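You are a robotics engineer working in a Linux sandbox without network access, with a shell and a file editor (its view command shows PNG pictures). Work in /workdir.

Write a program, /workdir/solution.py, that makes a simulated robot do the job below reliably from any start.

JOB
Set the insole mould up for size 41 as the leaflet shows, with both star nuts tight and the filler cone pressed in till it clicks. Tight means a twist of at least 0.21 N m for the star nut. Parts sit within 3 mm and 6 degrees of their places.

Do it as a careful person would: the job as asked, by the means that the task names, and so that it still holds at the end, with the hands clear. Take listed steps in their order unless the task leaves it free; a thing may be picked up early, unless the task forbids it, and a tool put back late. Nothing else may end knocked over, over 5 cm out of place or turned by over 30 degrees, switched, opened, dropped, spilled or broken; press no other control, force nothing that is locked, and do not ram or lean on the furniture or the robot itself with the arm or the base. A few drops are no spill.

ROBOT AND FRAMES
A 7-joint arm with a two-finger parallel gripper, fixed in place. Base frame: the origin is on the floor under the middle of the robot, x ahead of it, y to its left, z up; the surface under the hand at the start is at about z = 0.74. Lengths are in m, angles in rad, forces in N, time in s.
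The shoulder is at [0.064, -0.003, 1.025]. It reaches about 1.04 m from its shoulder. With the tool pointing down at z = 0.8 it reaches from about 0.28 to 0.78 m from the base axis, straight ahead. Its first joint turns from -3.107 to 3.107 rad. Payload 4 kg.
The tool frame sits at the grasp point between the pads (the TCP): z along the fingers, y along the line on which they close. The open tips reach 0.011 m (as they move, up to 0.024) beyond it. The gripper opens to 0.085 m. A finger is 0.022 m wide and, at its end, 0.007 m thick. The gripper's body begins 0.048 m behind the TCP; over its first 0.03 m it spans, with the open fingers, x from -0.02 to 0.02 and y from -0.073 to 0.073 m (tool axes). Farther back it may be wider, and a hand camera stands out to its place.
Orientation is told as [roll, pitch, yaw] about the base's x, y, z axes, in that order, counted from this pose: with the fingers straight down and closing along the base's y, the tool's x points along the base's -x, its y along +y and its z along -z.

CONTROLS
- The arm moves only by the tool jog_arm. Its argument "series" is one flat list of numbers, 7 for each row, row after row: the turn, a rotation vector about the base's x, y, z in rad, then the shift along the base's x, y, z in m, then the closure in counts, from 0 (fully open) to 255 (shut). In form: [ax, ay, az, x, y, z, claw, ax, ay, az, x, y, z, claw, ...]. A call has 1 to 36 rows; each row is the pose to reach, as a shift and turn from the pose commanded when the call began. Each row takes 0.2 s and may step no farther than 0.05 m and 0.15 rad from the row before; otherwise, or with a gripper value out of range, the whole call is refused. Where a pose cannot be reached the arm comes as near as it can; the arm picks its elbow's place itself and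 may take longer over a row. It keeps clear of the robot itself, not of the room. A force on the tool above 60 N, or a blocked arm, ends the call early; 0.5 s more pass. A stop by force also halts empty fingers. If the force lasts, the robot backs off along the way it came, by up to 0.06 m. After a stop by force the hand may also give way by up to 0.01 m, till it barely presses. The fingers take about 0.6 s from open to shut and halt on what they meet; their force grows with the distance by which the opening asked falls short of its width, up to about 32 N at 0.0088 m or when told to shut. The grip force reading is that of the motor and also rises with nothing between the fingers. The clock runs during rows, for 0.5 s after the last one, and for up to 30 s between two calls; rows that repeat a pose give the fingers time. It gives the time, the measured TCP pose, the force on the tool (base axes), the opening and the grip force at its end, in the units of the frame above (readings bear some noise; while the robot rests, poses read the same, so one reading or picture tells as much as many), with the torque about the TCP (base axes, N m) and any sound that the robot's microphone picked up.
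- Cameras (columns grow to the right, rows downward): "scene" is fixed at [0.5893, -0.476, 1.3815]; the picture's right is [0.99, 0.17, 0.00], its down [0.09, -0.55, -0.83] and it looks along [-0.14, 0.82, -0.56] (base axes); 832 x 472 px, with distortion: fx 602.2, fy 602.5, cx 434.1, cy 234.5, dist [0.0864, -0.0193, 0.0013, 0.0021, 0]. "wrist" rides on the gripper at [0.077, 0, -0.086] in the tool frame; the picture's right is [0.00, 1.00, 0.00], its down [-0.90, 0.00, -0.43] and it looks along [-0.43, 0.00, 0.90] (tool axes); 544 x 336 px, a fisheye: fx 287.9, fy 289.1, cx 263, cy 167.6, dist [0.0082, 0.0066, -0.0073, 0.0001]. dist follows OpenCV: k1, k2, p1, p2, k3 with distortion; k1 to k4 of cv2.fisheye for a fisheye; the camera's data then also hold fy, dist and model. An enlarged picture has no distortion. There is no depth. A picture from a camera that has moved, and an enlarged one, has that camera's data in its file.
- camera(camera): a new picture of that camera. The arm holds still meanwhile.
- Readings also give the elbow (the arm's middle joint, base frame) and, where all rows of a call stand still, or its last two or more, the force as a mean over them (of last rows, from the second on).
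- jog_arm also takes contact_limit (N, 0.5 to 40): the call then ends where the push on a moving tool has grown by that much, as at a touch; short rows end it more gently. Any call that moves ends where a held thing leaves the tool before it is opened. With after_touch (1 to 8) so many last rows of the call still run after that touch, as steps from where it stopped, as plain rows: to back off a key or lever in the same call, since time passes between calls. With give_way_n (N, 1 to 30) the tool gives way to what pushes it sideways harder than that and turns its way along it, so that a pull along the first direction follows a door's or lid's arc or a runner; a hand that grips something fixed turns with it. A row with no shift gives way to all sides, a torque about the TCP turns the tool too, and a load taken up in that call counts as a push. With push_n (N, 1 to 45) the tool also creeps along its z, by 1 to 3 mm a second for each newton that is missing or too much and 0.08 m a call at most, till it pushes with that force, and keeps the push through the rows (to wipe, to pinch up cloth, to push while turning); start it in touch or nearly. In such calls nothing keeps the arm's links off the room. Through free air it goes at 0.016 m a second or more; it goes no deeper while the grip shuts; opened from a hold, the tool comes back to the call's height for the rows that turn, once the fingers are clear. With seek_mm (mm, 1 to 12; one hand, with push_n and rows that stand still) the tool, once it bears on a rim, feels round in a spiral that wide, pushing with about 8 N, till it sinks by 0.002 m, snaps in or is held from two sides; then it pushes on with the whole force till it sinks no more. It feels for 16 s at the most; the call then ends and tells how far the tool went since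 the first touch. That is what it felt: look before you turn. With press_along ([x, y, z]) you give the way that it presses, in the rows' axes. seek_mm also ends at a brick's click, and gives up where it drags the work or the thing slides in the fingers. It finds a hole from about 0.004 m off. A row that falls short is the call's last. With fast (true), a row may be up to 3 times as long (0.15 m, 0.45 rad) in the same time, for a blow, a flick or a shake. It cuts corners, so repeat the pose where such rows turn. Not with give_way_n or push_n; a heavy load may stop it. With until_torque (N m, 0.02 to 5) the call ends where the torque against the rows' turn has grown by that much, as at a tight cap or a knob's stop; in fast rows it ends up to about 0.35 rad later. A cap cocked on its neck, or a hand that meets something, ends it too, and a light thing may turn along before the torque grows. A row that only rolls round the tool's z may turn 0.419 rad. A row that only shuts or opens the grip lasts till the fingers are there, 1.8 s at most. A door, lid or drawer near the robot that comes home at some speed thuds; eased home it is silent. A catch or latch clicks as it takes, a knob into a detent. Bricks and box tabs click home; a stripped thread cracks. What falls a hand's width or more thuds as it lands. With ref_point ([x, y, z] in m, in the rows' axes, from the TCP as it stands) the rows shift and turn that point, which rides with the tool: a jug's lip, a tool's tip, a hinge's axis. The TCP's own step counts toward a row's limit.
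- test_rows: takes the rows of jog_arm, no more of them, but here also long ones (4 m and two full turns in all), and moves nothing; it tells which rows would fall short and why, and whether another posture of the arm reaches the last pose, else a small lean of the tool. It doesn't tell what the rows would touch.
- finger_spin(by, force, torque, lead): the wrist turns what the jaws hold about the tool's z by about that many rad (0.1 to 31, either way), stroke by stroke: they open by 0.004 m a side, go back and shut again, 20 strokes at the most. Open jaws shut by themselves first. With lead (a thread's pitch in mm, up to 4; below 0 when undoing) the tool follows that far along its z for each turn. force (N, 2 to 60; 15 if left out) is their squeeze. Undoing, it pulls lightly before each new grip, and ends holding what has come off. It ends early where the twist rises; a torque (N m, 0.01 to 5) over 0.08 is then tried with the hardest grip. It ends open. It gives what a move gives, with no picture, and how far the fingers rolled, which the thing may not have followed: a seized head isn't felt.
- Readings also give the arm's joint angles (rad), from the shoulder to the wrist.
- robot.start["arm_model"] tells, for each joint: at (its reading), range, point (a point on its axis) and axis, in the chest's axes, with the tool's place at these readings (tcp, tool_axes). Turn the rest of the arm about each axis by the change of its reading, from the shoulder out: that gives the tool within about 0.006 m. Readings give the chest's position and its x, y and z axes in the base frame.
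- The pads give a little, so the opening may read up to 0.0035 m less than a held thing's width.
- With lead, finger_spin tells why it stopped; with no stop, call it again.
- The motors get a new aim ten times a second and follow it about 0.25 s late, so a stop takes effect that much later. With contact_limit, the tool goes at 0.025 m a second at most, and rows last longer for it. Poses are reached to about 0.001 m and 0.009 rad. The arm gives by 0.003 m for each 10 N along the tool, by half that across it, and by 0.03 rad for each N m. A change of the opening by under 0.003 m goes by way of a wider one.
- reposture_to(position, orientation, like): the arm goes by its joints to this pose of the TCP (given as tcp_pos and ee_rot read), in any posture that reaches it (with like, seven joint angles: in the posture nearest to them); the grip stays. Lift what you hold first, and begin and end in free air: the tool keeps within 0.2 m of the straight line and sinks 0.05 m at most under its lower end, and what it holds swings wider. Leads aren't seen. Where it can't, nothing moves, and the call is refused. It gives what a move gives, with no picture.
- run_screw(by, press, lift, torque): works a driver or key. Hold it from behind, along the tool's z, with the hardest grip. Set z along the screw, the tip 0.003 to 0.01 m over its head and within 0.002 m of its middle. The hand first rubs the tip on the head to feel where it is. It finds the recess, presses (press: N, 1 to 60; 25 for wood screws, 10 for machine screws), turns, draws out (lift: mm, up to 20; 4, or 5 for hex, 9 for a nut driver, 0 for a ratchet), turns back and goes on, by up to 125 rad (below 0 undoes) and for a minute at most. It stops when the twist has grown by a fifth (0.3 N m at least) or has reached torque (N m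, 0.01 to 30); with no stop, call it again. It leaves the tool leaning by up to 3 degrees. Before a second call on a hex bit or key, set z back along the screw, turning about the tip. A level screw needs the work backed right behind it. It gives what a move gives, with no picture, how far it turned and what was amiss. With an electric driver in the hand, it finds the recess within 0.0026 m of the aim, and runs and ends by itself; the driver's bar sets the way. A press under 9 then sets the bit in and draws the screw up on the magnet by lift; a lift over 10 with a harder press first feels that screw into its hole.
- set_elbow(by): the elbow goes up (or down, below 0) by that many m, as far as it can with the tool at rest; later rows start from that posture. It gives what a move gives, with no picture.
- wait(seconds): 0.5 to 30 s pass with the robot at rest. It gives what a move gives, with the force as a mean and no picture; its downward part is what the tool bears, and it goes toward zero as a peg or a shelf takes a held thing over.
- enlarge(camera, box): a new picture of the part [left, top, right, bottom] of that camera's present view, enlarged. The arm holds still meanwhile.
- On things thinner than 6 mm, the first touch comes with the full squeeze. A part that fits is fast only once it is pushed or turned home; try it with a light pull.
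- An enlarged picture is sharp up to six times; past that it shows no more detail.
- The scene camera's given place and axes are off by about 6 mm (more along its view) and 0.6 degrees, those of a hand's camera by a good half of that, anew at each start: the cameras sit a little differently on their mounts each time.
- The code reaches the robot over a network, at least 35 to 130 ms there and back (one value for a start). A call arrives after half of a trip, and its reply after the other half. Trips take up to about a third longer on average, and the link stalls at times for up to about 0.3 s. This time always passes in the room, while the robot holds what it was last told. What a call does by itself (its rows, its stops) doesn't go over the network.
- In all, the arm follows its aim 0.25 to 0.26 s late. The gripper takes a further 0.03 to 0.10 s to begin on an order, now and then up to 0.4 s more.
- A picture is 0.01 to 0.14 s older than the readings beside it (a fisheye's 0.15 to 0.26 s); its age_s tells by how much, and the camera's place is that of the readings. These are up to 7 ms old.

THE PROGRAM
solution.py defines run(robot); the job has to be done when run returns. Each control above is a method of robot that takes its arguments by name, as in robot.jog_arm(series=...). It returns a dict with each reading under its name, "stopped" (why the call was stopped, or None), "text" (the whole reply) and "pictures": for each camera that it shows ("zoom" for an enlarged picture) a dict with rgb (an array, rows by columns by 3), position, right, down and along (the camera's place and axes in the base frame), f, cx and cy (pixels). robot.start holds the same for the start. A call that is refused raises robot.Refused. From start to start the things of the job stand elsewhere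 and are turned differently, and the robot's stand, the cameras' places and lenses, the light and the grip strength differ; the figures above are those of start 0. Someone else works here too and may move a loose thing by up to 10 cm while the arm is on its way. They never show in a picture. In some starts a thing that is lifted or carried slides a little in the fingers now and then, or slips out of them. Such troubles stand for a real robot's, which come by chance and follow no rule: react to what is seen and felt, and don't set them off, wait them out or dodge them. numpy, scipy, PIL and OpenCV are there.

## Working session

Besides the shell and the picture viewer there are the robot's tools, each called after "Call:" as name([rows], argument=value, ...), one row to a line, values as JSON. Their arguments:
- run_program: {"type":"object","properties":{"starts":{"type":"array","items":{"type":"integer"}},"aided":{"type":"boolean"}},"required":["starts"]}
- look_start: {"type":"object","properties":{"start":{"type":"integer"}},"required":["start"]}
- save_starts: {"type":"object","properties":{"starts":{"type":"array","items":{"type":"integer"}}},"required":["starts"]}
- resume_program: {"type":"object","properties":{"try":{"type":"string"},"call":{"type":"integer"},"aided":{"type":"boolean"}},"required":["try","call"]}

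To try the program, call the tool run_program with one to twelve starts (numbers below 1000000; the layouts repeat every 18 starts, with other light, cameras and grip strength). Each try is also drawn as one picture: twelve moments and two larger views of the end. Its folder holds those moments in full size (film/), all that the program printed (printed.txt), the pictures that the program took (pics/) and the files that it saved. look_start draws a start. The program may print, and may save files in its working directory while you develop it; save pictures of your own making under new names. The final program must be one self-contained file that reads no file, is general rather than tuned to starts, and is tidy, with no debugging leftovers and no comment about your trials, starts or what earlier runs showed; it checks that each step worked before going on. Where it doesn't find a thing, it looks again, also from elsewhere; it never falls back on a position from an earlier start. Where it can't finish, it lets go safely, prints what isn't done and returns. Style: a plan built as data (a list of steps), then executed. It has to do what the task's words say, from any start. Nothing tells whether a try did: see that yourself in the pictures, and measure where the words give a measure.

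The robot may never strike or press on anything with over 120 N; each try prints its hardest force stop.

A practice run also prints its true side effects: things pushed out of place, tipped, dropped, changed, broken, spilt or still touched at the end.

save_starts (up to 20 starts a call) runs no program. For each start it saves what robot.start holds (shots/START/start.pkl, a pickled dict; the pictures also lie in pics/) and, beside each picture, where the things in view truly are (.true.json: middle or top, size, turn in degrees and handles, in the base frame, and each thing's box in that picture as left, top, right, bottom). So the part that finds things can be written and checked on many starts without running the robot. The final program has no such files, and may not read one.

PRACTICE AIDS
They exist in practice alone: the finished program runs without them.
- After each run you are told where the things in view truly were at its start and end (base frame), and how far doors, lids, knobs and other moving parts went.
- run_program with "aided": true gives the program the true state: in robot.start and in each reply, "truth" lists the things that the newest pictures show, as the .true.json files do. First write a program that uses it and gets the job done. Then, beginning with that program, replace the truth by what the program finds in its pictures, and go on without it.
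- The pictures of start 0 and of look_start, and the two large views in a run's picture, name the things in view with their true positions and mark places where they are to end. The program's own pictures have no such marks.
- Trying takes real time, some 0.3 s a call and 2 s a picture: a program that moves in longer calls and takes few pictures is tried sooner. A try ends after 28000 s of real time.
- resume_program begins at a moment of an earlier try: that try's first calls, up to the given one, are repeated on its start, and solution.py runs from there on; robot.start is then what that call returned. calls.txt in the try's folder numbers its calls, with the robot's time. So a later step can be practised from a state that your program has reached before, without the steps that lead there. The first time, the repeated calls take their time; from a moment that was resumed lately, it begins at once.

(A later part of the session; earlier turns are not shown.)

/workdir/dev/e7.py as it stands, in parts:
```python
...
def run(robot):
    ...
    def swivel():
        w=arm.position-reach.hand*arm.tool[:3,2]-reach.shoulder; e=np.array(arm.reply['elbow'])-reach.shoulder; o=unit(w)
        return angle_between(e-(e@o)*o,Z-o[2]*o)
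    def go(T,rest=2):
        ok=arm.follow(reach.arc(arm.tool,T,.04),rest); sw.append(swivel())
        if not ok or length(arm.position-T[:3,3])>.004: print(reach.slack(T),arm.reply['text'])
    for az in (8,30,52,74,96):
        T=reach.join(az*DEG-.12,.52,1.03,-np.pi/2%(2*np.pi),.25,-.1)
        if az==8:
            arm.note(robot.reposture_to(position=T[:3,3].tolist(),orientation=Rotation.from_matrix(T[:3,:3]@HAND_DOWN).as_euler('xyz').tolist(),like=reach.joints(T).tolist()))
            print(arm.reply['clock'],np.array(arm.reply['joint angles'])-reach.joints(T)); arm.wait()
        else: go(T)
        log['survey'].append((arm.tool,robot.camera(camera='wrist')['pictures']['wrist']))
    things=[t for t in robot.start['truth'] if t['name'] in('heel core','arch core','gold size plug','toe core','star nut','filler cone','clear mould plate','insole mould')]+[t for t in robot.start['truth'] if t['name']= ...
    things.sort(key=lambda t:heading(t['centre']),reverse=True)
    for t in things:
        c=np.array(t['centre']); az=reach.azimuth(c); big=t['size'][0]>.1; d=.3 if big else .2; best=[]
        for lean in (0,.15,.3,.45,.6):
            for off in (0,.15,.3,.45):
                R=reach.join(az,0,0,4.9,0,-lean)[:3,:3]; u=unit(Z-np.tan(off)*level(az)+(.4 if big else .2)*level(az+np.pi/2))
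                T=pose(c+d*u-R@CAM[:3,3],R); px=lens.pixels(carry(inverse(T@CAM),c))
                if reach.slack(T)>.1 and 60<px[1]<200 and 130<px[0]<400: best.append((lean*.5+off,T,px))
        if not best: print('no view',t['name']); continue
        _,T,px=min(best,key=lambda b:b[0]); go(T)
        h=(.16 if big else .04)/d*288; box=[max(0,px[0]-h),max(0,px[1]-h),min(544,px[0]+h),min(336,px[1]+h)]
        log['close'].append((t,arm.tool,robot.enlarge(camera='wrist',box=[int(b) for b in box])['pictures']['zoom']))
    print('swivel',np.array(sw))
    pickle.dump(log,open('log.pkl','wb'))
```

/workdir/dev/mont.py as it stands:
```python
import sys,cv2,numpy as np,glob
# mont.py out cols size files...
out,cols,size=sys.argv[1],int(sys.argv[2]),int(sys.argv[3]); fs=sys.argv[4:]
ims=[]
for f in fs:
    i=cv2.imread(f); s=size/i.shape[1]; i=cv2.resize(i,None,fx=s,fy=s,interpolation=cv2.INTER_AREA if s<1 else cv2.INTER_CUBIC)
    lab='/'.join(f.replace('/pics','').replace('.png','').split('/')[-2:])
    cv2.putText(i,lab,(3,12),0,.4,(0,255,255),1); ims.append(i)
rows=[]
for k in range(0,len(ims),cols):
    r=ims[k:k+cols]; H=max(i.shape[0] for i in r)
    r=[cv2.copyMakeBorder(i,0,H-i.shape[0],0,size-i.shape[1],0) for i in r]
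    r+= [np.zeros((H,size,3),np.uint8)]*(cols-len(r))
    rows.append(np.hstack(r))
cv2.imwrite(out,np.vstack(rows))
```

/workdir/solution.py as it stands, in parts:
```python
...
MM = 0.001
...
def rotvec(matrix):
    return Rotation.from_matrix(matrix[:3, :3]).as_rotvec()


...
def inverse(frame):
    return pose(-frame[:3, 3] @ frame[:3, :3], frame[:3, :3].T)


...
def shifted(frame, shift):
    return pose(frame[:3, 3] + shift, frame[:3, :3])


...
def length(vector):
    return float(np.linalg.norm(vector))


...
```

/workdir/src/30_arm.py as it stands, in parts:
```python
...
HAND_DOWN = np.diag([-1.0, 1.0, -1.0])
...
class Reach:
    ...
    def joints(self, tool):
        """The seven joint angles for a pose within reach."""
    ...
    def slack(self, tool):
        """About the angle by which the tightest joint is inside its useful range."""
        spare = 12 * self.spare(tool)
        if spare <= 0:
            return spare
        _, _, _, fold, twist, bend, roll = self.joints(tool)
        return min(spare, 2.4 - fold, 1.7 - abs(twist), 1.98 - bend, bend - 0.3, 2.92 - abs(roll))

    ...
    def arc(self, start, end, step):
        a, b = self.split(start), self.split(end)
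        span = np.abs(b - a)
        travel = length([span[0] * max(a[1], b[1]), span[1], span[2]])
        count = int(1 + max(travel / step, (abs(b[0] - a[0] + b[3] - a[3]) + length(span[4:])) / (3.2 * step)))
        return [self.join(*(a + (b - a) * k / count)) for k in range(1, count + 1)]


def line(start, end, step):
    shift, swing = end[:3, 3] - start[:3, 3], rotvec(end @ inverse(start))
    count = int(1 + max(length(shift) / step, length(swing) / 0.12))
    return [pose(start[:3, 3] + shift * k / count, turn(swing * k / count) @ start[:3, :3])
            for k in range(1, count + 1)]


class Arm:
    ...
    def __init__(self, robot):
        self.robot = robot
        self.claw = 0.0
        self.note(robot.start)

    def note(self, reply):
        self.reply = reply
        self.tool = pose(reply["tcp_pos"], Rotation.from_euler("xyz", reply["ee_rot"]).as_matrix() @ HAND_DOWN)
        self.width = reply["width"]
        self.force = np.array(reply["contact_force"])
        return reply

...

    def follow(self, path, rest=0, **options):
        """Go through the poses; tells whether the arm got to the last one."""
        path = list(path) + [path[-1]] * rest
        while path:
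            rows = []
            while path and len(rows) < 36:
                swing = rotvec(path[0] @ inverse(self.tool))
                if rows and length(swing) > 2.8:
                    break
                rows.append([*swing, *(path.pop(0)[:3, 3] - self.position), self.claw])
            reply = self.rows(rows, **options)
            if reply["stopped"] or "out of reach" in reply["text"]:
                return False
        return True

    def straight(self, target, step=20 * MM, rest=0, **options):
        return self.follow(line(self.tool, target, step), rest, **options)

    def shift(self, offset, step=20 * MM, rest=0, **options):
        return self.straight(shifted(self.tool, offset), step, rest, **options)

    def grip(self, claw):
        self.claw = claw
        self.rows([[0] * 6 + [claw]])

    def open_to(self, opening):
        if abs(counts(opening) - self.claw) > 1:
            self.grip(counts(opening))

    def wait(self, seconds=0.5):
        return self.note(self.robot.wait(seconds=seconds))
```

Call:
run_program(starts=[19,24,31,33], aided=true)

```text
start 19: the program ran to its end; ended at 34 s after 31 calls; force stops 0; side effects: none; picture: runs/012_start19/film.png
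truly, at the start (base frame, m): insole mould middle [0.4, 0.369, 0.767], turned -137.0 degrees; heel core middle [0.577, 0.365, 0.747], turned 63.0 degrees; arch core middle [0.681, 0.103, 0.747], turned -70.0 degrees; gold size plug middle [0.528, 0.074, 0.765], turned -45.0 degrees; ball core middle [0.502, 0.198, 0.765], turned -45.0 degrees; toe core middle [0.702, 0.209, 0.765], turned 8.0 degrees; guide pin middle [0.594, 0.297, 0.767], turned 135.0 degrees; guide pin middle [0.665, 0.227, 0.767], turned 135.0 degrees; clear mould plate middle [0.055, 0.728, 0.768], turned -44.0 degrees; star nut middle [0.266, 0.525, 0.749], turned 26.0 degrees; star nut middle [0.189, 0.419, 0.749], turned -125.0 degrees; filler cone middle [0.655, 0.368, 0.755], turned -56.0 degrees; grey size plug middle [0.485, 0.116, 0.765], turned -45.0 degrees; mould parts board middle [0.559, 0.191, 0.749], turned -45.0 degrees; mould leaflet middle [0.629, 0.593, 0.873], turned -34.0 degrees
truly, at the end (base frame, m): insole mould middle [0.4, 0.369, 0.767], turned -137.0 degrees; heel core middle [0.577, 0.365, 0.747], turned 63.0 degrees; arch core middle [0.681, 0.103, 0.747], turned -70.0 degrees; gold size plug middle [0.528, 0.074, 0.765], turned -45.0 degrees; ball core middle [0.502, 0.198, 0.765], turned -45.0 degrees; toe core middle [0.702, 0.209, 0.765], turned 8.0 degrees; guide pin middle [0.594, 0.297, 0.767], turned 135.0 degrees; guide pin middle [0.665, 0.227, 0.767], turned 135.0 degrees; clear mould plate middle [0.055, 0.728, 0.768], turned -44.0 degrees; star nut middle [0.266, 0.525, 0.749], turned 26.0 degrees; star nut middle [0.189, 0.419, 0.749], turned -125.0 degrees; filler cone middle [0.655, 0.368, 0.755], turned -56.0 degrees; grey size plug middle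 [0.485, 0.116, 0.765], turned -45.0 degrees; mould parts board middle [0.559, 0.191, 0.749], turned -45.0 degrees
3.1 [-0.01  0.   -0.01  0.    0.    0.   -0.  ]
swivel [0.1  0.2  0.25 0.32 0.38 0.22 0.24 0.19 0.17 0.19 0.17 0.16 0.14 0.1 ]

start 24: the program ran to its end; ended at 38 s after 31 calls; force stops 0; side effects: none; picture: runs/012_start24/film.png
truly, at the start (base frame, m): insole mould middle [0.422, 0.46, 0.767], turned -56.0 degrees; heel core middle [0.339, 0.27, 0.747], turned -115.0 degrees; arch core middle [0.621, 0.37, 0.75], turned 132.0 degrees; gold size plug middle [0.536, 0.083, 0.765], turned -45.0 degrees; ball core middle [0.511, 0.207, 0.765], turned -45.0 degrees; toe core middle [0.236, 0.359, 0.747], turned 56.0 degrees; guide pin middle [0.603, 0.306, 0.767], turned 135.0 degrees; guide pin middle [0.674, 0.235, 0.767], turned 135.0 degrees; clear mould plate middle [0.115, 0.679, 0.783], turned 43.0 degrees; star nut middle [0.295, 0.636, 0.758], turned 26.0 degrees; star nut middle [0.152, 0.567, 0.758], turned 126.0 degrees; filler cone middle [0.458, 0.085, 0.764], turned -51.0 degrees; grey size plug middle [0.494, 0.126, 0.765], turned -45.0 degrees; mould parts board middle [0.568, 0.2, 0.749], turned -45.0 degrees
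truly, at the end (base frame, m): insole mould middle [0.422, 0.46, 0.767], turned -56.0 degrees; heel core middle [0.339, 0.27, 0.747], turned -115.0 degrees; arch core middle [0.621, 0.37, 0.75], turned 132.0 degrees; gold size plug middle [0.536, 0.083, 0.765], turned -45.0 degrees; ball core middle [0.511, 0.207, 0.765], turned -45.0 degrees; toe core middle [0.236, 0.359, 0.747], turned 56.0 degrees; guide pin middle [0.603, 0.306, 0.767], turned 135.0 degrees; guide pin middle [0.674, 0.235, 0.767], turned 135.0 degrees; clear mould plate middle [0.115, 0.679, 0.783], turned 43.0 degrees; star nut middle [0.295, 0.636, 0.758], turned 26.0 degrees; star nut middle [0.152, 0.567, 0.758], turned 126.0 degrees; filler cone middle [0.458, 0.085, 0.764], turned -51.0 degrees; grey size plug middle [0.494, 0.126, 0.765], turned -45.0 degrees; mould parts board middle [0.568, 0.2, 0.749], turned -45.0 degrees
6.9 [-0.01  0.   -0.   -0.   -0.    0.    0.  ]
0.20471140007155686 clock: 22.5
tcp_pos: [0.333, 0.6333, 0.8669]
ee_rot: [0.001, 0.0, -0.165]
contact_force: [-0.1, 0.1, 0.0]
mean force: [0.68, 0.2, -0.23]
moment: [-0.02, 0.03, 0.0]
width: 0.0852
gripper_force: 0.1
joint angles: [1.086, 1.131, -0.319, 0.564, 0.29, 1.47, 1.723]
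elbow: [0.2407, 0.3319, 1.204]
joints allow a turn about the tool's z of: [5.061, -1.396]
chest position: [-0.0, -0.0001, 1.0247]
chest axes: [[1.0, 0.0, 0.0], [0.0, 1.0, 0.0], [0.0, 0.0, 1.0]]
0.6502057763519371 clock: 38.3
tcp_pos: [0.5572, 0.0444, 0.8762]
ee_rot: [-0.004, -0.002, -1.211]
contact_force: [-0.8, 0.8, 0.2]
mean force: [0.87, 0.0, 0.4]
moment: [0.01, -0.02, -0.01]
width: 0.0852
gripper_force: 0.1
joint angles: [0.024, 0.623, -0.101, 1.567, 0.075, 0.958, 1.78]
elbow: [0.3026, 0.0009, 1.3671]
joints allow a turn about the tool's z of: [5.76, -2.094]
chest position: [-0.0, -0.0001, 1.0247]
chest axes: [[1.0, 0.0, 0.0], [0.0, 1.0, 0.0], [0.0, 0.0, 1.0]]
swivel [0.11 0.19 0.26 0.34 0.42 0.32 0.35 0.2  0.24 0.14 0.19 0.16 0.08 0.08]

start 31: the program ran to its end; ended at 47 s after 31 calls; force stops 0; side effects: none; picture: runs/012_start31/film.png
truly, at the start (base frame, m): insole mould middle [0.495, 0.39, 0.767], turned -47.0 degrees; heel core middle [0.654, 0.392, 0.747], turned 0.0 degrees; arch core middle [0.752, 0.301, 0.747], turned -31.0 degrees; gold size plug middle [0.633, 0.049, 0.765], turned -43.0 degrees; ball core middle [0.604, 0.172, 0.765], turned -43.0 degrees; toe core middle [0.423, 0.177, 0.747], turned 84.0 degrees; guide pin middle [0.692, 0.274, 0.767], turned 137.0 degrees; guide pin middle [0.765, 0.206, 0.767], turned 137.0 degrees; clear mould plate middle [0.225, 0.627, 0.783], turned 39.0 degrees; star nut middle [0.37, 0.31, 0.749], turned -151.0 degrees; star nut middle [0.283, 0.512, 0.758], turned 12.0 degrees; filler cone middle [0.839, 0.269, 0.755], turned 167.0 degrees; grey size plug middle [0.589, 0.09, 0.765], turned -43.0 degrees; mould parts board middle [0.66, 0.167, 0.749], turned -43.0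 degrees
truly, at the end (base frame, m): insole mould middle [0.495, 0.39, 0.767], turned -47.0 degrees; heel core middle [0.654, 0.392, 0.747], turned 0.0 degrees; arch core middle [0.752, 0.301, 0.747], turned -31.0 degrees; gold size plug middle [0.633, 0.049, 0.765], turned -43.0 degrees; ball core middle [0.604, 0.172, 0.765], turned -43.0 degrees; toe core middle [0.423, 0.177, 0.747], turned 84.0 degrees; guide pin middle [0.692, 0.274, 0.767], turned 137.0 degrees; guide pin middle [0.765, 0.206, 0.767], turned 137.0 degrees; clear mould plate middle [0.225, 0.627, 0.783], turned 39.0 degrees; star nut middle [0.37, 0.31, 0.749], turned -151.0 degrees; star nut middle [0.283, 0.512, 0.758], turned 12.0 degrees; filler cone middle [0.839, 0.269, 0.755], turned 167.0 degrees; grey size plug middle [0.589, 0.09, 0.765], turned -43.0 degrees; mould parts board middle [0.66, 0.167, 0.749], turned -43.0 degrees
13.2 [-0.03  0.   -0.05 -0.    0.02 -0.01 -0.02]
swivel [0.11 0.2  0.26 0.32 0.37 0.26 0.16 0.22 0.21 0.1  0.2  0.19 0.21 0.12]

start 33: the program ran to its end; ended at 38 s after 31 calls; force stops 0; side effects: none; picture: runs/012_start33/film.png
truly, at the start (base frame, m): insole mould middle [0.387, 0.459, 0.767], turned 59.0 degrees; heel core middle [0.436, 0.178, 0.754], turned -46.0 degrees; arch core middle [0.527, 0.076, 0.751], turned 12.0 degrees; gold size plug middle [0.571, 0.119, 0.765], turned -45.0 degrees; ball core middle [0.547, 0.243, 0.765], turned -45.0 degrees; toe core middle [0.706, 0.151, 0.747], turned 66.0 degrees; guide pin middle [0.639, 0.342, 0.767], turned 135.0 degrees; guide pin middle [0.709, 0.271, 0.767], turned 135.0 degrees; clear mould plate middle [0.176, 0.683, 0.783], turned 48.0 degrees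; star nut middle [0.341, 0.699, 0.758], turned -53.0 degrees; star nut middle [0.17, 0.498, 0.758], turned -61.0 degrees; filler cone middle [0.483, 0.321, 0.764], turned -152.0 degrees; grey size plug middle [0.529, 0.161, 0.765], turned -45.0 degrees; mould parts board middle [0.603, 0.235, 0.749], turned -45.0 degrees
truly, at the end (base frame, m): insole mould middle [0.387, 0.459, 0.767], turned 59.0 degrees; heel core middle [0.436, 0.178, 0.754], turned -46.0 degrees; arch core middle [0.527, 0.076, 0.751], turned 12.0 degrees; gold size plug middle [0.571, 0.119, 0.765], turned -45.0 degrees; ball core middle [0.547, 0.243, 0.765], turned -45.0 degrees; toe core middle [0.706, 0.151, 0.747], turned 66.0 degrees; guide pin middle [0.639, 0.342, 0.767], turned 135.0 degrees; guide pin middle [0.709, 0.271, 0.767], turned 135.0 degrees; clear mould plate middle [0.176, 0.683, 0.783], turned 48.0 degrees; star nut middle [0.341, 0.699, 0.758], turned -53.0 degrees; star nut middle [0.17, 0.498, 0.758], turned -61.0 degrees; filler cone middle [0.483, 0.321, 0.764], turned -152.0 degrees; grey size plug middle [0.529, 0.161, 0.765], turned -45.0 degrees; mould parts board middle [0.603, 0.235, 0.749], turned -45.0 degrees
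4.8 [-0.02  0.   -0.03 -0.01  0.02  0.   -0.01]
swivel [0.13 0.19 0.25 0.34 0.4  0.28 0.35 0.26 0.17 0.24 0.13 0.16 0.12 0.1 ]
```

```bash
cd /workdir; python3 dev/mont.py dev/v/a.png 9 185 $(ls runs/011_start*/pics/*zoom.png)
```

```text
ls: cannot access 'runs/011_start*/pics/*zoom.png': No such file or directory
Traceback (most recent call last):
  File "/workdir/dev/mont.py", line 15, in <module>
    cv2.imwrite(out,np.vstack(rows))
                    ~~~~~~~~~^^^^^^
ValueError: need at least one array to concatenate
```

View /workdir/dev/v/a.png

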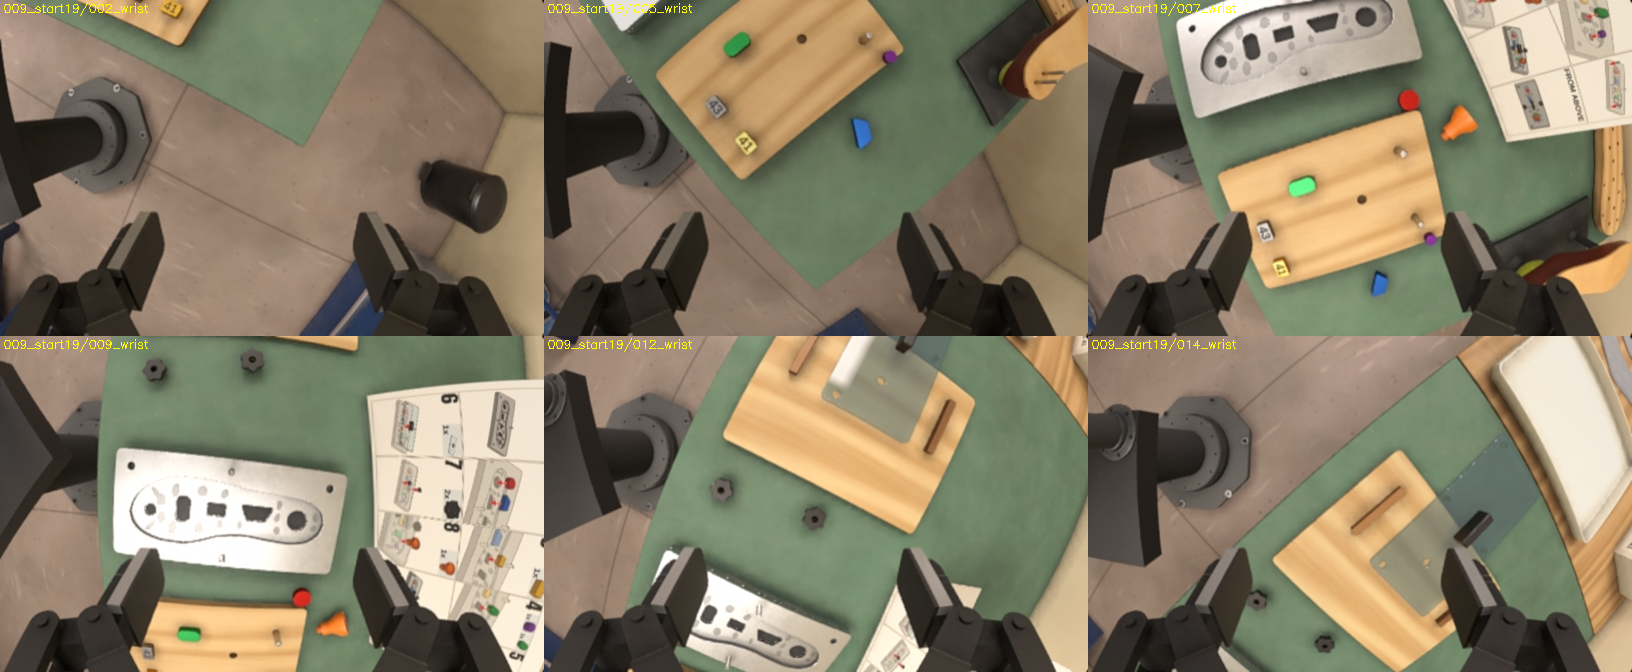

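```bash
cd /workdir; python3 dev/mont.py dev/v/a.png 10 165 $(ls runs/012_start*/pics/*zoom.png); head -c 1500 runs/012_start24/calls.txt; echo; python3 - <<'E'
import pickle,numpy as np
L=pickle.load(open('runs/012_start24/log.pkl','rb'))
for t,T,p in L['close']: print(t['name'],t['centre'],T[:3,3],p['position'],p['f'])
E
```

```text
1 6.9 s reposture_to
2 8.0 s wait
3 8.0 s camera
4 10.0 s jog_arm
5 10.0 s camera
6 12.0 s jog_arm
7 12.0 s camera
8 14.2 s jog_arm
9 14.2 s camera
10 16.2 s jog_arm
11 16.2 s camera
12 18.3 s jog_arm
13 18.4 s enlarge
14 20.5 s jog_arm
15 20.6 s enlarge
16 22.5 s jog_arm
17 22.6 s enlarge
18 25.2 s jog_arm
19 25.3 s enlarge
20 27.4 s jog_arm
21 27.6 s enlarge
22 30.1 s jog_arm
23 30.2 s enlarge
24 32.9 s jog_arm
25 32.9 s enlarge
26 34.3 s jog_arm
27 34.3 s enlarge
28 36.9 s jog_arm
29 36.9 s enlarge
30 38.3 s jog_arm
31 38.3 s enlarge

clear mould plate [0.115, 0.679, 0.783] [0.0826 0.7102 0.979 ] [0.0047 0.6886 1.0613] 375.6
star nut [0.152, 0.567, 0.758] [0.1938 0.5761 0.8706] [0.1166 0.5748 0.9558] 1238.7
star nut [0.295, 0.636, 0.758] [0.333  0.6333 0.8669] [0.2564 0.6461 0.952 ] 1238.7
toe core [0.236, 0.359, 0.747] [0.2723 0.3563 0.8595] [0.1973 0.3771 0.9444] 1238.7
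insole mould [0.422, 0.46, 0.767] [0.4055 0.4935 0.9595] [0.3366 0.5291 1.0449] 400.4
heel core [0.339, 0.27, 0.747] [0.376  0.2529 0.8568] [0.3122 0.297  0.9419] 1238.7
arch core [0.621, 0.37, 0.75] [0.6536 0.3475 0.8599] [0.6003 0.4031 0.9454] 1238.7
guide pin [0.603, 0.306, 0.767] [0.634  0.2809 0.8799] [0.5836 0.3398 0.9652] 1238.7
filler cone [0.458, 0.085, 0.764] [0.4769 0.0525 0.8732] [0.4458 0.1235 0.9585] 1238.7
gold size plug [0.536, 0.083, 0.765] [0.5572 0.0444 0.8762] [0.5298 0.1166 0.9612] 1238.7
```

View /workdir/dev/v/a.png

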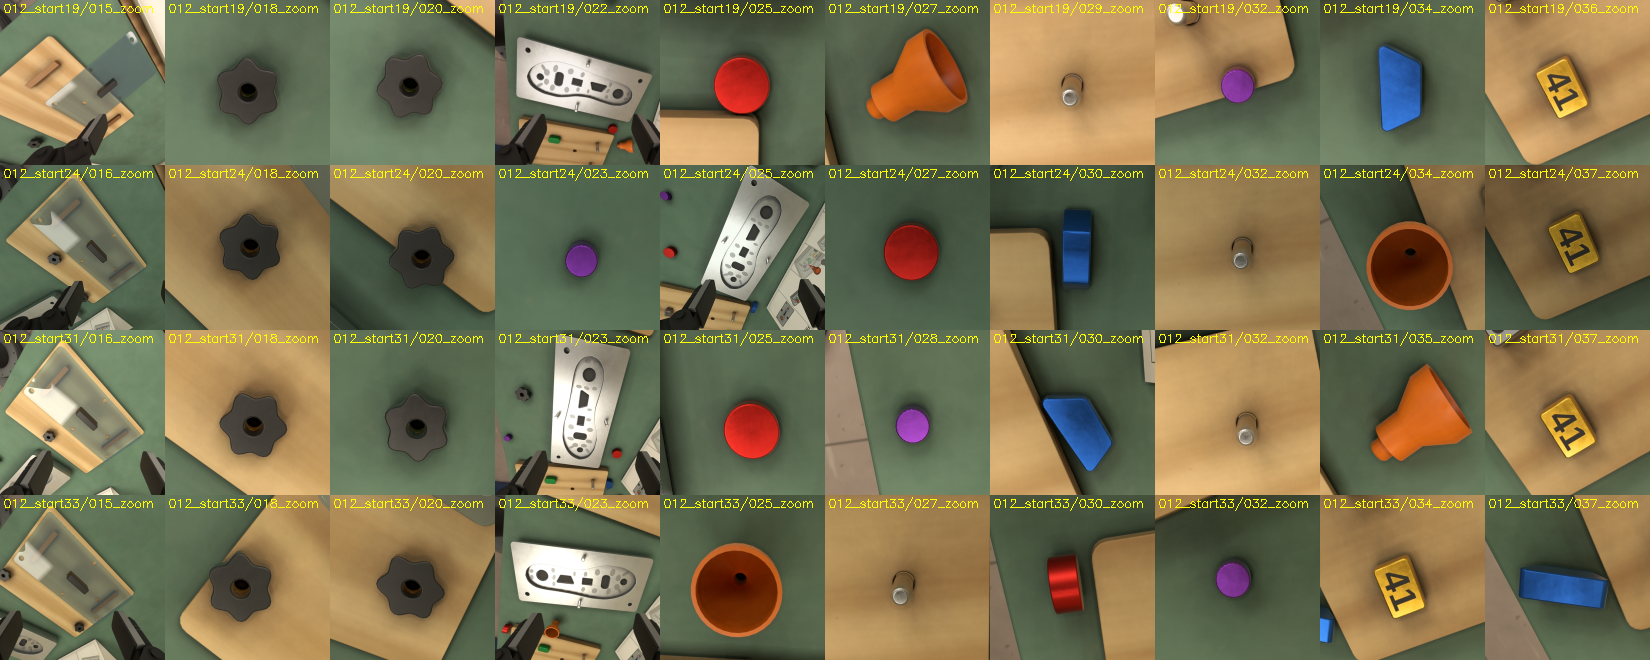

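```bash
cd /workdir; python3 - <<'E'
s=open('src/30_arm.py').read()
s=s.replace('''        self.note(robot.start)

''','''        self.note(robot.start)
        self.aim = self.tool

''')
a=s.index('    def follow(self'); b=s.index('    def grip(self')
s=s[:a]+'''    def follow(self, path, rest=0, **options):
        """Go through the poses; tells whether the arm got to the last one."""
        path = list(path) + [path[-1]] * rest
        while path:
            rows = []
            while path and len(rows) < 36:
                swing = rotvec(path[0] @ inverse(self.aim))
                if rows and length(swing) > 2.8:
                    break
                last = path.pop(0)
                rows.append([*swing, *(last[:3, 3] - self.aim[:3, 3]), self.claw])
            reply = self.rows(rows, **options)
            if reply["stopped"] or "out of reach" in reply["text"]:
                self.aim = self.tool
                return False
            self.aim = last
        return True

    def straight(self, target, step=20 * MM, rest=0, **options):
        return self.follow(line(self.aim, target, step), rest, **options)

    def shift(self, offset, step=20 * MM, rest=0, **options):
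        return self.straight(shifted(self.aim, offset), step, rest, **options)

    def reposture(self, target, joints):
        orientation = Rotation.from_matrix(target[:3, :3] @ HAND_DOWN).as_euler("xyz")
        self.note(self.robot.reposture_to(position=target[:3, 3].tolist(), orientation=orientation.tolist(),
                                          like=joints.tolist()))
        self.wait()
        self.aim = self.tool

'''+s[b:]
open('src/30_arm.py','w').write(s)
s=open('dev/e7.py').read()
s=s.replace("reach.arc(arm.tool,T,.04),rest); sw.append(swivel())","reach.arc(arm.aim,T,.04),rest); sw.append([swivel(),*(arm.position-T[:3,3])*1e3,*rotvec(arm.tool@inverse(T))*1e3])")
s=s.replace("if not ok or length(arm.position-T[:3,3])>.004: print(reach.slack(T),arm.reply['text'])","if not ok: print(reach.slack(T),arm.reply['text'])")
a=s.index("            arm.note(robot.reposture"); b=s.index("        else: go(T)")
s=s[:a]+"            arm.reposture(T,reach.joints(T))\n"+s[b:]
s=s.replace("print('swivel',np.array(sw))","log['sw']=np.array(sw)").replace("'gold size plug','toe core'","'gold size plug','ball core','toe core'")
open('dev/e7.py','w').write(s)
E
cat src/10* src/30* src/40* dev/e7.py > solution.py
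```

```text
(no output)
```

Call:
run_program(starts=[18,20,21,22,23,25,26,27,28,32,34,35], aided=true)

```text
start 18: the program ran to its end; ended at 37 s after 33 calls; force stops 0; side effects: none; picture: runs/013_start18/film.png
truly, at the start (base frame, m): insole mould middle [0.426, 0.403, 0.767], turned -72.0 degrees; heel core middle [0.686, 0.071, 0.747], turned 24.0 degrees; arch core middle [0.806, 0.274, 0.747], turned 42.0 degrees; gold size plug middle [0.607, 0.083, 0.765], turned -45.0 degrees; ball core middle [0.582, 0.207, 0.765], turned -45.0 degrees; toe core middle [0.706, 0.247, 0.765], turned -152.0 degrees; guide pin middle [0.674, 0.306, 0.767], turned 135.0 degrees; guide pin middle [0.745, 0.235, 0.767], turned 135.0 degrees; clear mould plate middle [0.164, 0.685, 0.783], turned 45.0 degrees; star nut middle [0.179, 0.544, 0.758], turned -87.0 degrees; star nut middle [0.592, 0.476, 0.749], turned -64.0 degrees; filler cone middle [0.805, 0.144, 0.764], turned 7.0 degrees; mould lid board middle [0.194, 0.656, 0.751], turned -45.0 degrees
truly, at the end (base frame, m): insole mould middle [0.426, 0.403, 0.767], turned -72.0 degrees; heel core middle [0.686, 0.071, 0.747], turned 24.0 degrees; arch core middle [0.806, 0.274, 0.747], turned 42.0 degrees; gold size plug middle [0.607, 0.083, 0.765], turned -45.0 degrees; ball core middle [0.582, 0.207, 0.765], turned -45.0 degrees; toe core middle [0.706, 0.247, 0.765], turned -152.0 degrees; guide pin middle [0.745, 0.235, 0.767], turned 135.0 degrees; clear mould plate middle [0.164, 0.685, 0.783], turned 45.0 degrees; star nut middle [0.179, 0.544, 0.758], turned -87.0 degrees; filler cone middle [0.805, 0.144, 0.764], turned 7.0 degrees; grey size plug middle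 [0.564, 0.126, 0.765], turned -45.0 degrees; mould parts board middle [0.639, 0.2, 0.749], turned -45.0 degrees; upturned shoe middle [1.031, 0.281, 0.82], turned -45.0 degrees

start 20: the program ran to its end; ended at 40 s after 33 calls; force stops 0; side effects: none; picture: runs/013_start20/film.png
truly, at the start (base frame, m): insole mould middle [0.481, 0.51, 0.767], turned -32.0 degrees; heel core middle [0.75, 0.168, 0.747], turned -8.0 degrees; arch core middle [0.636, 0.097, 0.747], turned 123.0 degrees; gold size plug middle [0.607, 0.154, 0.765], turned -45.0 degrees; ball core middle [0.582, 0.278, 0.765], turned -45.0 degrees; toe core middle [0.676, 0.156, 0.747], turned 17.0 degrees; guide pin middle [0.674, 0.377, 0.767], turned 135.0 degrees; guide pin middle [0.745, 0.306, 0.767], turned 135.0 degrees; clear mould plate middle [0.156, 0.725, 0.783], turned 45.0 degrees; star nut middle [0.197, 0.507, 0.749], turned 129.0 degrees; star nut middle [0.365, 0.351, 0.749], turned -103.0 degrees; filler cone middle [0.839, 0.246, 0.764], turned 52.0 degrees; grey size plug middle [0.564, 0.197, 0.765], turned -45.0 degrees
truly, at the end (base frame, m): insole mould middle [0.481, 0.51, 0.767], turned -32.0 degrees; heel core middle [0.75, 0.168, 0.747], turned -8.0 degrees; arch core middle [0.636, 0.097, 0.747], turned 123.0 degrees; gold size plug middle [0.607, 0.154, 0.765], turned -45.0 degrees; ball core middle [0.582, 0.278, 0.765], turned -45.0 degrees; toe core middle [0.676, 0.156, 0.747], turned 17.0 degrees; guide pin middle [0.674, 0.377, 0.767], turned 135.0 degrees; guide pin middle [0.745, 0.306, 0.767], turned 135.0 degrees; clear mould plate middle [0.156, 0.725, 0.783], turned 45.0 degrees; star nut middle [0.197,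 0.507, 0.749], turned 129.0 degrees; star nut middle [0.365, 0.351, 0.749], turned -103.0 degrees; filler cone middle [0.839, 0.246, 0.764], turned 52.0 degrees; grey size plug middle [0.564, 0.197, 0.765], turned -45.0 degrees; mould parts board middle [0.639, 0.271, 0.749], turned -45.0 degrees

start 21: the program ran to its end; ended at 37 s after 33 calls; force stops 0; side effects: none; picture: runs/013_start21/film.png
truly, at the start (base frame, m): insole mould middle [0.443, 0.536, 0.767], turned 137.0 degrees; heel core middle [0.76, 0.332, 0.765], turned -68.0 degrees; arch core middle [0.34, 0.34, 0.747], turned 153.0 degrees; gold size plug middle [0.566, 0.194, 0.765], turned -47.0 degrees; ball core middle [0.545, 0.318, 0.765], turned -47.0 degrees; toe core middle [0.293, 0.526, 0.747], turned 130.0 degrees; guide pin middle [0.641, 0.414, 0.767], turned 133.0 degrees; guide pin middle [0.709, 0.341, 0.767], turned 133.0 degrees; clear mould plate middle [0.171, 0.769, 0.783], turned 43.0 degrees; star nut middle [0.225, 0.606, 0.758], turned -109.0 degrees; star nut middle [0.269, 0.661, 0.758], turned 176.0 degrees; filler cone middle [0.75, 0.234, 0.764], turned -117.0 degrees; grey size plug middle [0.525, 0.238, 0.765], turned -47.0 degrees; mould parts board middle [0.602, 0.309, 0.749], turned -47.0 degrees
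truly, at the end (base frame, m): insole mould middle [0.443, 0.536, 0.767], turned 137.0 degrees; heel core middle [0.76, 0.332, 0.765], turned -68.0 degrees; arch core middle [0.34, 0.34, 0.747], turned 153.0 degrees; gold size plug middle [0.566, 0.194, 0.765], turned -47.0 degrees; ball core middle [0.545, 0.318, 0.765], turned -47.0 degrees; toe core middle [0.293, 0.526, 0.747], turned 130.0 degrees; guide pin middle [0.641, 0.414, 0.767], turned 133.0 degrees; guide pin middle [0.709, 0.341, 0.767], turned 133.0 degrees; clear mould plate middle [0.171, 0.769, 0.783], turned 43.0 degrees; star nut middle [0.225, 0.606, 0.758], turned -109.0 degrees; star nut middle [0.269, 0.661, 0.758], turned 176.0 degrees; filler cone middle [0.75, 0.234, 0.764], turned -117.0 degrees; mould parts board middle [0.602, 0.309, 0.749], turned -47.0 degrees; upturned shoe middle [0.996, 0.387, 0.82], turned -45.0 degrees; grey size plug middle [0.525, 0.238, 0.765], turned -47.0 degrees

start 22: the program ran to its end; ended at 40 s after 33 calls; force stops 0; side effects: none; picture: runs/013_start22/film.png
truly, at the start (base frame, m): insole mould middle [0.449, 0.423, 0.767], turned -56.0 degrees; heel core middle [0.471, 0.202, 0.747], turned -68.0 degrees; arch core middle [0.635, 0.239, 0.765], turned 37.0 degrees; gold size plug middle [0.607, 0.083, 0.765], turned -45.0 degrees; ball core middle [0.582, 0.207, 0.765], turned -45.0 degrees; toe core middle [0.767, 0.333, 0.747], turned 42.0 degrees; guide pin middle [0.674, 0.306, 0.767], turned 135.0 degrees; guide pin middle [0.745, 0.235, 0.767], turned 135.0 degrees; clear mould plate middle [0.145, 0.684, 0.783], turned 56.0 degrees; star nut middle [0.443, 0.622, 0.749], turned -53.0 degrees; star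 nut middle [0.335, 0.316, 0.749], turned 48.0 degrees; filler cone middle [0.817, 0.249, 0.764], turned -50.0 degrees; grey size plug middle [0.564, 0.126, 0.765], turned -45.0 degrees; mould parts board middle [0.639, 0.2, 0.749], turned -45.0 degrees; mould lid board middle [0.18, 0.661, 0.751], turned -34.0 degrees
truly, at the end (base frame, m): insole mould middle [0.449, 0.423, 0.767], turned -56.0 degrees; heel core middle [0.471, 0.202, 0.747], turned -68.0 degrees; arch core middle [0.635, 0.239, 0.765], turned 37.0 degrees; gold size plug middle [0.607, 0.083, 0.765], turned -45.0 degrees; ball core middle [0.582, 0.207, 0.765], turned -45.0 degrees; toe core middle [0.767, 0.333, 0.747], turned 42.0 degrees; guide pin middle [0.674, 0.306, 0.767], turned 135.0 degrees; guide pin middle [0.745, 0.235, 0.767], turned 135.0 degrees; clear mould plate middle [0.145, 0.684, 0.783], turned 56.0 degrees; star nut middle [0.443, 0.622, 0.749], turned -53.0 degrees; filler cone middle [0.817, 0.249, 0.764], turned -50.0 degrees; grey size plug middle [0.564, 0.126, 0.765], turned -45.0 degrees; mould parts board middle [0.639, 0.2, 0.749], turned -45.0 degrees

start 23: the program ran to its end; ended at 37 s after 33 calls; force stops 0; side effects: none; picture: runs/013_start23/film.png
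truly, at the start (base frame, m): insole mould middle [0.426, 0.469, 0.767], turned -45.0 degrees; heel core middle [0.441, 0.158, 0.747], turned 180.0 degrees; arch core middle [0.758, 0.174, 0.747], turned -153.0 degrees; gold size plug middle [0.571, 0.119, 0.765], turned -45.0 degrees; ball core middle [0.547, 0.243, 0.765], turned -45.0 degrees; toe core middle [0.524, 0.54, 0.747], turned 120.0 degrees; guide pin middle [0.639, 0.342, 0.767], turned 135.0 degrees; guide pin middle [0.709, 0.271, 0.767], turned 135.0 degrees; clear mould plate middle [0.149, 0.676, 0.783], turned 42.0 degrees; star nut middle [0.33, 0.373, 0.749], turned 171.0 degrees; star nut middle [0.236, 0.432, 0.749], turned 32.0 degrees; filler cone middle [0.715, 0.346, 0.764], turned 10.0 degrees; grey size plug middle [0.529, 0.161, 0.765], turned -45.0 degrees; mould parts board middle [0.603, 0.235, 0.749], turned -45.0 degrees
truly, at the end (base frame, m): insole mould middle [0.426, 0.469, 0.767], turned -45.0 degrees; heel core middle [0.441, 0.158, 0.747], turned 180.0 degrees; arch core middle [0.758, 0.174, 0.747], turned -153.0 degrees; gold size plug middle [0.571, 0.119, 0.765], turned -45.0 degrees; ball core middle [0.547, 0.243, 0.765], turned -45.0 degrees; toe core middle [0.524, 0.54, 0.747], turned 120.0 degrees; guide pin middle [0.639, 0.342, 0.767], turned 135.0 degrees; guide pin middle [0.709, 0.271, 0.767], turned 135.0 degrees; star nut middle [0.33, 0.373, 0.749], turned 171.0 degrees; star nut middle [0.236, 0.432, 0.749], turned 32.0 degrees; filler cone middle [0.715, 0.346, 0.764], turned 10.0 degrees; grey size plug middle [0.529, 0.161, 0.765], turned -45.0 degrees; mould parts board middle [0.603, 0.235, 0.749], turned -45.0 degrees

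start 25: the program ran to its end; ended at 38 s after 33 calls; force stops 0; side effects: none; picture: runs/013_start25/film.png
truly, at the start (base frame, m): insole mould middle [0.462, 0.433, 0.767], turned -45.0 degrees; heel core middle [0.353, 0.231, 0.747], turned 60.0 degrees; arch core middle [0.496, 0.261, 0.747], turned 136.0 degrees; gold size plug middle [0.594, 0.078, 0.765], turned -46.0 degrees; ball core middle [0.572, 0.202, 0.765], turned -46.0 degrees; toe core middle [0.424, 0.3, 0.747], turned 173.0 degrees; guide pin middle [0.666, 0.299, 0.767], turned 134.0 degrees; guide pin middle [0.736, 0.227, 0.767], turned 134.0 degrees; clear mould plate middle [0.149, 0.729, 0.769], turned 126.0 degrees; star nut middle [0.364, 0.334, 0.749], turned -76.0 degrees; star nut middle [0.494, 0.574, 0.749], turned 17.0 degrees; filler cone middle [0.687, 0.018, 0.764], turned 128.0 degrees; grey size plug middle [0.553, 0.122, 0.765], turned -46.0 degrees; mould parts board middle [0.629, 0.194, 0.749], turned -46.0 degrees
truly, at the end (base frame, m): insole mould middle [0.462, 0.433, 0.767], turned -45.0 degrees; heel core middle [0.353, 0.231, 0.747], turned 60.0 degrees; arch core middle [0.496, 0.261, 0.747], turned 136.0 degrees; gold size plug middle [0.594, 0.078, 0.765], turned -46.0 degrees; ball core middle [0.572, 0.202, 0.765], turned -46.0 degrees; toe core middle [0.424, 0.3, 0.747], turned 173.0 degrees; guide pin middle [0.666, 0.299, 0.767], turned 134.0 degrees; guide pin middle [0.736, 0.227, 0.767], turned 134.0 degrees; clear mould plate middle [0.149, 0.729, 0.769], turned 126.0 degrees; star nut middle [0.364, 0.334, 0.749], turned -76.0 degrees; star nut middle [0.494, 0.574, 0.749], turned 17.0 degrees; filler cone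 middle [0.687, 0.018, 0.764], turned 128.0 degrees; grey size plug middle [0.553, 0.122, 0.765], turned -46.0 degrees; mould parts board middle [0.629, 0.194, 0.749], turned -46.0 degrees; upturned shoe middle [1.031, 0.281, 0.82], turned -45.0 degrees

start 26: the program ran to its end; ended at 36 s after 33 calls; force stops 0; side effects: none; picture: runs/013_start26/film.png
truly, at the start (base frame, m): insole mould middle [0.517, 0.353, 0.767], turned -24.0 degrees; heel core middle [0.775, 0.002, 0.747], turned 137.0 degrees; arch core middle [0.5, 0.01, 0.747], turned 143.0 degrees; gold size plug middle [0.642, -0.023, 0.765], turned -45.0 degrees; ball core middle [0.617, 0.101, 0.765], turned -45.0 degrees; toe core middle [0.617, -0.086, 0.747], turned -49.0 degrees; guide pin middle [0.709, 0.2, 0.767], turned 135.0 degrees; guide pin middle [0.78, 0.129, 0.767], turned 135.0 degrees; clear mould plate middle [0.199, 0.575, 0.783], turned 45.0 degrees; star nut middle [0.412, 0.213, 0.749], turned 116.0 degrees; star nut middle [0.319, 0.541, 0.758], turned -127.0 degrees; filler cone middle [0.432, 0.128, 0.764], turned 151.0 degrees; mould lid board middle [0.228, 0.546, 0.751], turned -45.0 degrees; grey size plug middle [0.6, 0.02, 0.765], turned -45.0 degrees
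truly, at the end (base frame, m): insole mould middle [0.517, 0.353, 0.767], turned -24.0 degrees; heel core middle [0.775, 0.002, 0.747], turned 137.0 degrees; arch core middle [0.5, 0.01, 0.747], turned 143.0 degrees; gold size plug middle [0.642, -0.023, 0.765], turned -45.0 degrees; ball core middle [0.617, 0.101, 0.765], turned -45.0 degrees; toe core middle [0.617, -0.086, 0.747], turned -49.0 degrees; guide pin middle [0.709, 0.2, 0.767], turned 135.0 degrees; guide pin middle [0.78, 0.129, 0.767], turned 135.0 degrees; clear mould plate middle [0.199, 0.575, 0.783], turned 45.0 degrees; star nut middle [0.319, 0.541, 0.758], turned -127.0 degrees; grey size plug middle [0.6, 0.02, 0.765], turned -45.0 degrees; mould parts board middle [0.674, 0.094, 0.749], turned -45.0 degrees

start 27: the program ran to its end; ended at 37 s after 33 calls; force stops 0; side effects: none; picture: runs/013_start27/film.png
truly, at the start (base frame, m): insole mould middle [0.353, 0.479, 0.767], turned -46.0 degrees; heel core middle [0.219, 0.443, 0.747], turned 97.0 degrees; arch core middle [0.716, 0.31, 0.747], turned -96.0 degrees; gold size plug middle [0.487, 0.118, 0.765], turned -43.0 degrees; ball core middle [0.458, 0.241, 0.765], turned -43.0 degrees; toe core middle [0.391, 0.209, 0.765], turned 169.0 degrees; guide pin middle [0.546, 0.343, 0.767], turned 137.0 degrees; guide pin middle [0.619, 0.275, 0.767], turned 137.0 degrees; clear mould plate middle [0.068, 0.686, 0.783], turned 42.0 degrees; star nut middle [0.254, 0.388, 0.749], turned 65.0 degrees; star nut middle [0.05, 0.497, 0.758], turned 126.0 degrees; filler cone middle [0.334, 0.322, 0.764], turned 4.0 degrees; grey size plug middle [0.443, 0.159, 0.765], turned -43.0 degrees; mould parts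 board middle [0.515, 0.236, 0.749], turned -43.0 degrees
truly, at the end (base frame, m): insole mould middle [0.353, 0.479, 0.767], turned -46.0 degrees; arch core middle [0.716, 0.31, 0.747], turned -96.0 degrees; gold size plug middle [0.487, 0.118, 0.765], turned -43.0 degrees; ball core middle [0.458, 0.241, 0.765], turned -43.0 degrees; toe core middle [0.391, 0.209, 0.765], turned 169.0 degrees; guide pin middle [0.546, 0.343, 0.767], turned 137.0 degrees; guide pin middle [0.619, 0.275, 0.767], turned 137.0 degrees; clear mould plate middle [0.068, 0.686, 0.783], turned 42.0 degrees; star nut middle [0.05, 0.497, 0.758], turned 126.0 degrees; grey size plug middle [0.443, 0.159, 0.765], turned -43.0 degrees; mould parts board middle [0.515, 0.236, 0.749], turned -43.0 degrees

start 28: the program ran to its end; ended at 36 s after 33 calls; force stops 0; side effects: none; picture: runs/013_start28/film.png
truly, at the start (base frame, m): insole mould middle [0.457, 0.441, 0.767], turned -44.0 degrees; heel core middle [0.775, 0.143, 0.747], turned -136.0 degrees; arch core middle [0.655, 0.429, 0.747], turned -72.0 degrees; gold size plug middle [0.594, 0.071, 0.765], turned -43.0 degrees; ball core middle [0.566, 0.194, 0.765], turned -43.0 degrees; toe core middle [0.709, 0.156, 0.765], turned 176.0 degrees; guide pin middle [0.654, 0.296, 0.767], turned 137.0 degrees; guide pin middle [0.727, 0.227, 0.767], turned 137.0 degrees; clear mould plate middle [0.145, 0.726, 0.769], turned 119.0 degrees; star nut middle [0.305, 0.4, 0.749], turned 43.0 degrees; star nut middle [0.242, 0.512, 0.758], turned -51.0 degrees; filler cone middle [0.361, 0.276, 0.764], turned 177.0 degrees; grey size plug middle [0.55, 0.112, 0.765], turned -43.0 degrees; mould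 parts board middle [0.622, 0.188, 0.749], turned -43.0 degrees
truly, at the end (base frame, m): insole mould middle [0.457, 0.441, 0.767], turned -44.0 degrees; heel core middle [0.775, 0.143, 0.747], turned -136.0 degrees; arch core middle [0.655, 0.429, 0.747], turned -72.0 degrees; gold size plug middle [0.594, 0.071, 0.765], turned -43.0 degrees; ball core middle [0.566, 0.194, 0.765], turned -43.0 degrees; toe core middle [0.709, 0.156, 0.765], turned 176.0 degrees; guide pin middle [0.654, 0.296, 0.767], turned 137.0 degrees; guide pin middle [0.727, 0.227, 0.767], turned 137.0 degrees; star nut middle [0.305, 0.4, 0.749], turned 43.0 degrees; star nut middle [0.242, 0.512, 0.758], turned -51.0 degrees; filler cone middle [0.361, 0.276, 0.764], turned 177.0 degrees; grey size plug middle [0.55, 0.112, 0.765], turned -43.0 degrees; mould parts board middle [0.622, 0.188, 0.749], turned -43.0 degrees

start 32: the program ran to its end; ended at 38 s after 33 calls; force stops 0; side effects: none; picture: runs/013_start32/film.png
truly, at the start (base frame, m): insole mould middle [0.364, 0.478, 0.767], turned -137.0 degrees; heel core middle [0.371, 0.221, 0.747], turned -101.0 degrees; arch core middle [0.8, 0.296, 0.747], turned -80.0 degrees; gold size plug middle [0.607, 0.083, 0.765], turned -45.0 degrees; ball core middle [0.582, 0.207, 0.765], turned -45.0 degrees; toe core middle [0.332, 0.29, 0.747], turned -21.0 degrees; guide pin middle [0.674, 0.306, 0.767], turned 135.0 degrees; guide pin middle [0.745, 0.235, 0.767], turned 135.0 degrees; clear mould plate middle [0.188, 0.665, 0.783], turned 45.0 degrees; star nut middle [0.553, 0.419, 0.749], turned -27.0 degrees; star nut middle [0.266, 0.56, 0.758], turned 160.0 degrees; filler cone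 middle [0.403, 0.324, 0.764], turned 164.0 degrees; grey size plug middle [0.564, 0.126, 0.765], turned -45.0 degrees; mould parts board middle [0.639, 0.2, 0.749], turned -45.0 degrees
truly, at the end (base frame, m): insole mould middle [0.364, 0.478, 0.767], turned -137.0 degrees; heel core middle [0.371, 0.221, 0.747], turned -101.0 degrees; arch core middle [0.8, 0.296, 0.747], turned -80.0 degrees; gold size plug middle [0.607, 0.083, 0.765], turned -45.0 degrees; ball core middle [0.582, 0.207, 0.765], turned -45.0 degrees; toe core middle [0.332, 0.29, 0.747], turned -21.0 degrees; guide pin middle [0.674, 0.306, 0.767], turned 135.0 degrees; guide pin middle [0.745, 0.235, 0.767], turned 135.0 degrees; clear mould plate middle [0.188, 0.665, 0.783], turned 45.0 degrees; star nut middle [0.553, 0.419, 0.749], turned -27.0 degrees; star nut middle [0.266, 0.56, 0.758], turned 160.0 degrees; filler cone middle [0.403, 0.324, 0.764], turned 164.0 degrees; grey size plug middle [0.564, 0.126, 0.765], turned -45.0 degrees; mould parts board middle [0.639, 0.2, 0.749], turned -45.0 degrees

start 34: the program ran to its end; ended at 43 s after 33 calls; force stops 0; side effects: none; picture: runs/013_start34/film.png
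truly, at the start (base frame, m): insole mould middle [0.471, 0.425, 0.767], turned -42.0 degrees; heel core middle [0.783, 0.173, 0.747], turned 66.0 degrees; arch core middle [0.757, 0.324, 0.747], turned 169.0 degrees; gold size plug middle [0.607, 0.083, 0.765], turned -45.0 degrees; ball core middle [0.582, 0.207, 0.765], turned -45.0 degrees; toe core middle [0.486, 0.222, 0.747], turned 122.0 degrees; guide pin middle [0.674, 0.306, 0.767], turned 135.0 degrees; guide pin middle [0.745, 0.235, 0.767], turned 135.0 degrees; clear mould plate middle [0.183, 0.667, 0.783], turned 49.0 degrees; star nut middle [0.386, 0.272, 0.749], turned -36.0 degrees; star nut middle [0.308, 0.403, 0.749], turned 164.0 degrees; filler cone middle [0.577, 0.493, 0.764], turned 47.0 degrees; grey size plug middle [0.564, 0.126, 0.765], turned -45.0 degrees; mould parts board middle [0.639, 0.2, 0.749], turned -45.0 degrees
truly, at the end (base frame, m): insole mould middle [0.471, 0.425, 0.767], turned -42.0 degrees; heel core middle [0.783, 0.173, 0.747], turned 66.0 degrees; arch core middle [0.757, 0.324, 0.747], turned 169.0 degrees; gold size plug middle [0.607, 0.083, 0.765], turned -45.0 degrees; ball core middle [0.582, 0.207, 0.765], turned -45.0 degrees; toe core middle [0.486, 0.222, 0.747], turned 122.0 degrees; guide pin middle [0.674, 0.306, 0.767], turned 135.0 degrees; guide pin middle [0.745, 0.235, 0.767], turned 135.0 degrees; clear mould plate middle [0.183, 0.667, 0.783], turned 49.0 degrees; star nut middle [0.386, 0.272, 0.749], turned -36.0 degrees; star nut middle [0.308, 0.403, 0.749], turned 164.0 degrees; filler cone middle [0.577, 0.493, 0.764], turned 47.0 degrees; grey size plug middle [0.564, 0.126, 0.765], turned -45.0 degrees; mould parts board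 middle [0.639, 0.2, 0.749], turned -45.0 degrees

start 35: the program ran to its end; ended at 48 s after 33 calls; force stops 0; side effects: none; picture: runs/013_start35/film.png
truly, at the start (base frame, m): insole mould middle [0.486, 0.386, 0.767], turned -47.0 degrees; heel core middle [0.675, 0.38, 0.747], turned -160.0 degrees; arch core middle [0.676, -0.033, 0.747], turned -111.0 degrees; gold size plug middle [0.617, 0.048, 0.765], turned -48.0 degrees; ball core middle [0.599, 0.172, 0.765], turned -48.0 degrees; toe core middle [0.357, 0.32, 0.747], turned -116.0 degrees; guide pin middle [0.695, 0.267, 0.767], turned 132.0 degrees; guide pin middle [0.762, 0.193, 0.767], turned 132.0 degrees; clear mould plate middle [0.233, 0.593, 0.769], turned 141.0 degrees; star nut middle [0.233, 0.429, 0.758], turned 22.0 degrees; star nut middle [0.468, 0.212, 0.749], turned 152.0 degrees; filler cone middle [0.864, 0.134, 0.764], turned 76.0 degrees; grey size plug middle [0.577, 0.092, 0.765], turned -48.0 degrees; mould parts board middle [0.655, 0.163, 0.749], turned -48.0 degrees
truly, at the end (base frame, m): insole mould middle [0.486, 0.386, 0.767], turned -47.0 degrees; heel core middle [0.675, 0.38, 0.747], turned -160.0 degrees; arch core middle [0.676, -0.033, 0.747], turned -111.0 degrees; gold size plug middle [0.617, 0.048, 0.765], turned -48.0 degrees; ball core middle [0.599, 0.172, 0.765], turned -48.0 degrees; toe core middle [0.357, 0.32, 0.747], turned -116.0 degrees; guide pin middle [0.695, 0.267, 0.767], turned 132.0 degrees; guide pin middle [0.762, 0.193, 0.767], turned 132.0 degrees; clear mould plate middle [0.233, 0.593, 0.769], turned 141.0 degrees; star nut middle [0.233, 0.429, 0.758], turned 22.0 degrees; star nut middle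 [0.468, 0.212, 0.749], turned 152.0 degrees; filler cone middle [0.864, 0.134, 0.764], turned 76.0 degrees; grey size plug middle [0.577, 0.092, 0.765], turned -48.0 degrees; mould parts board middle [0.655, 0.163, 0.749], turned -48.0 degrees
```

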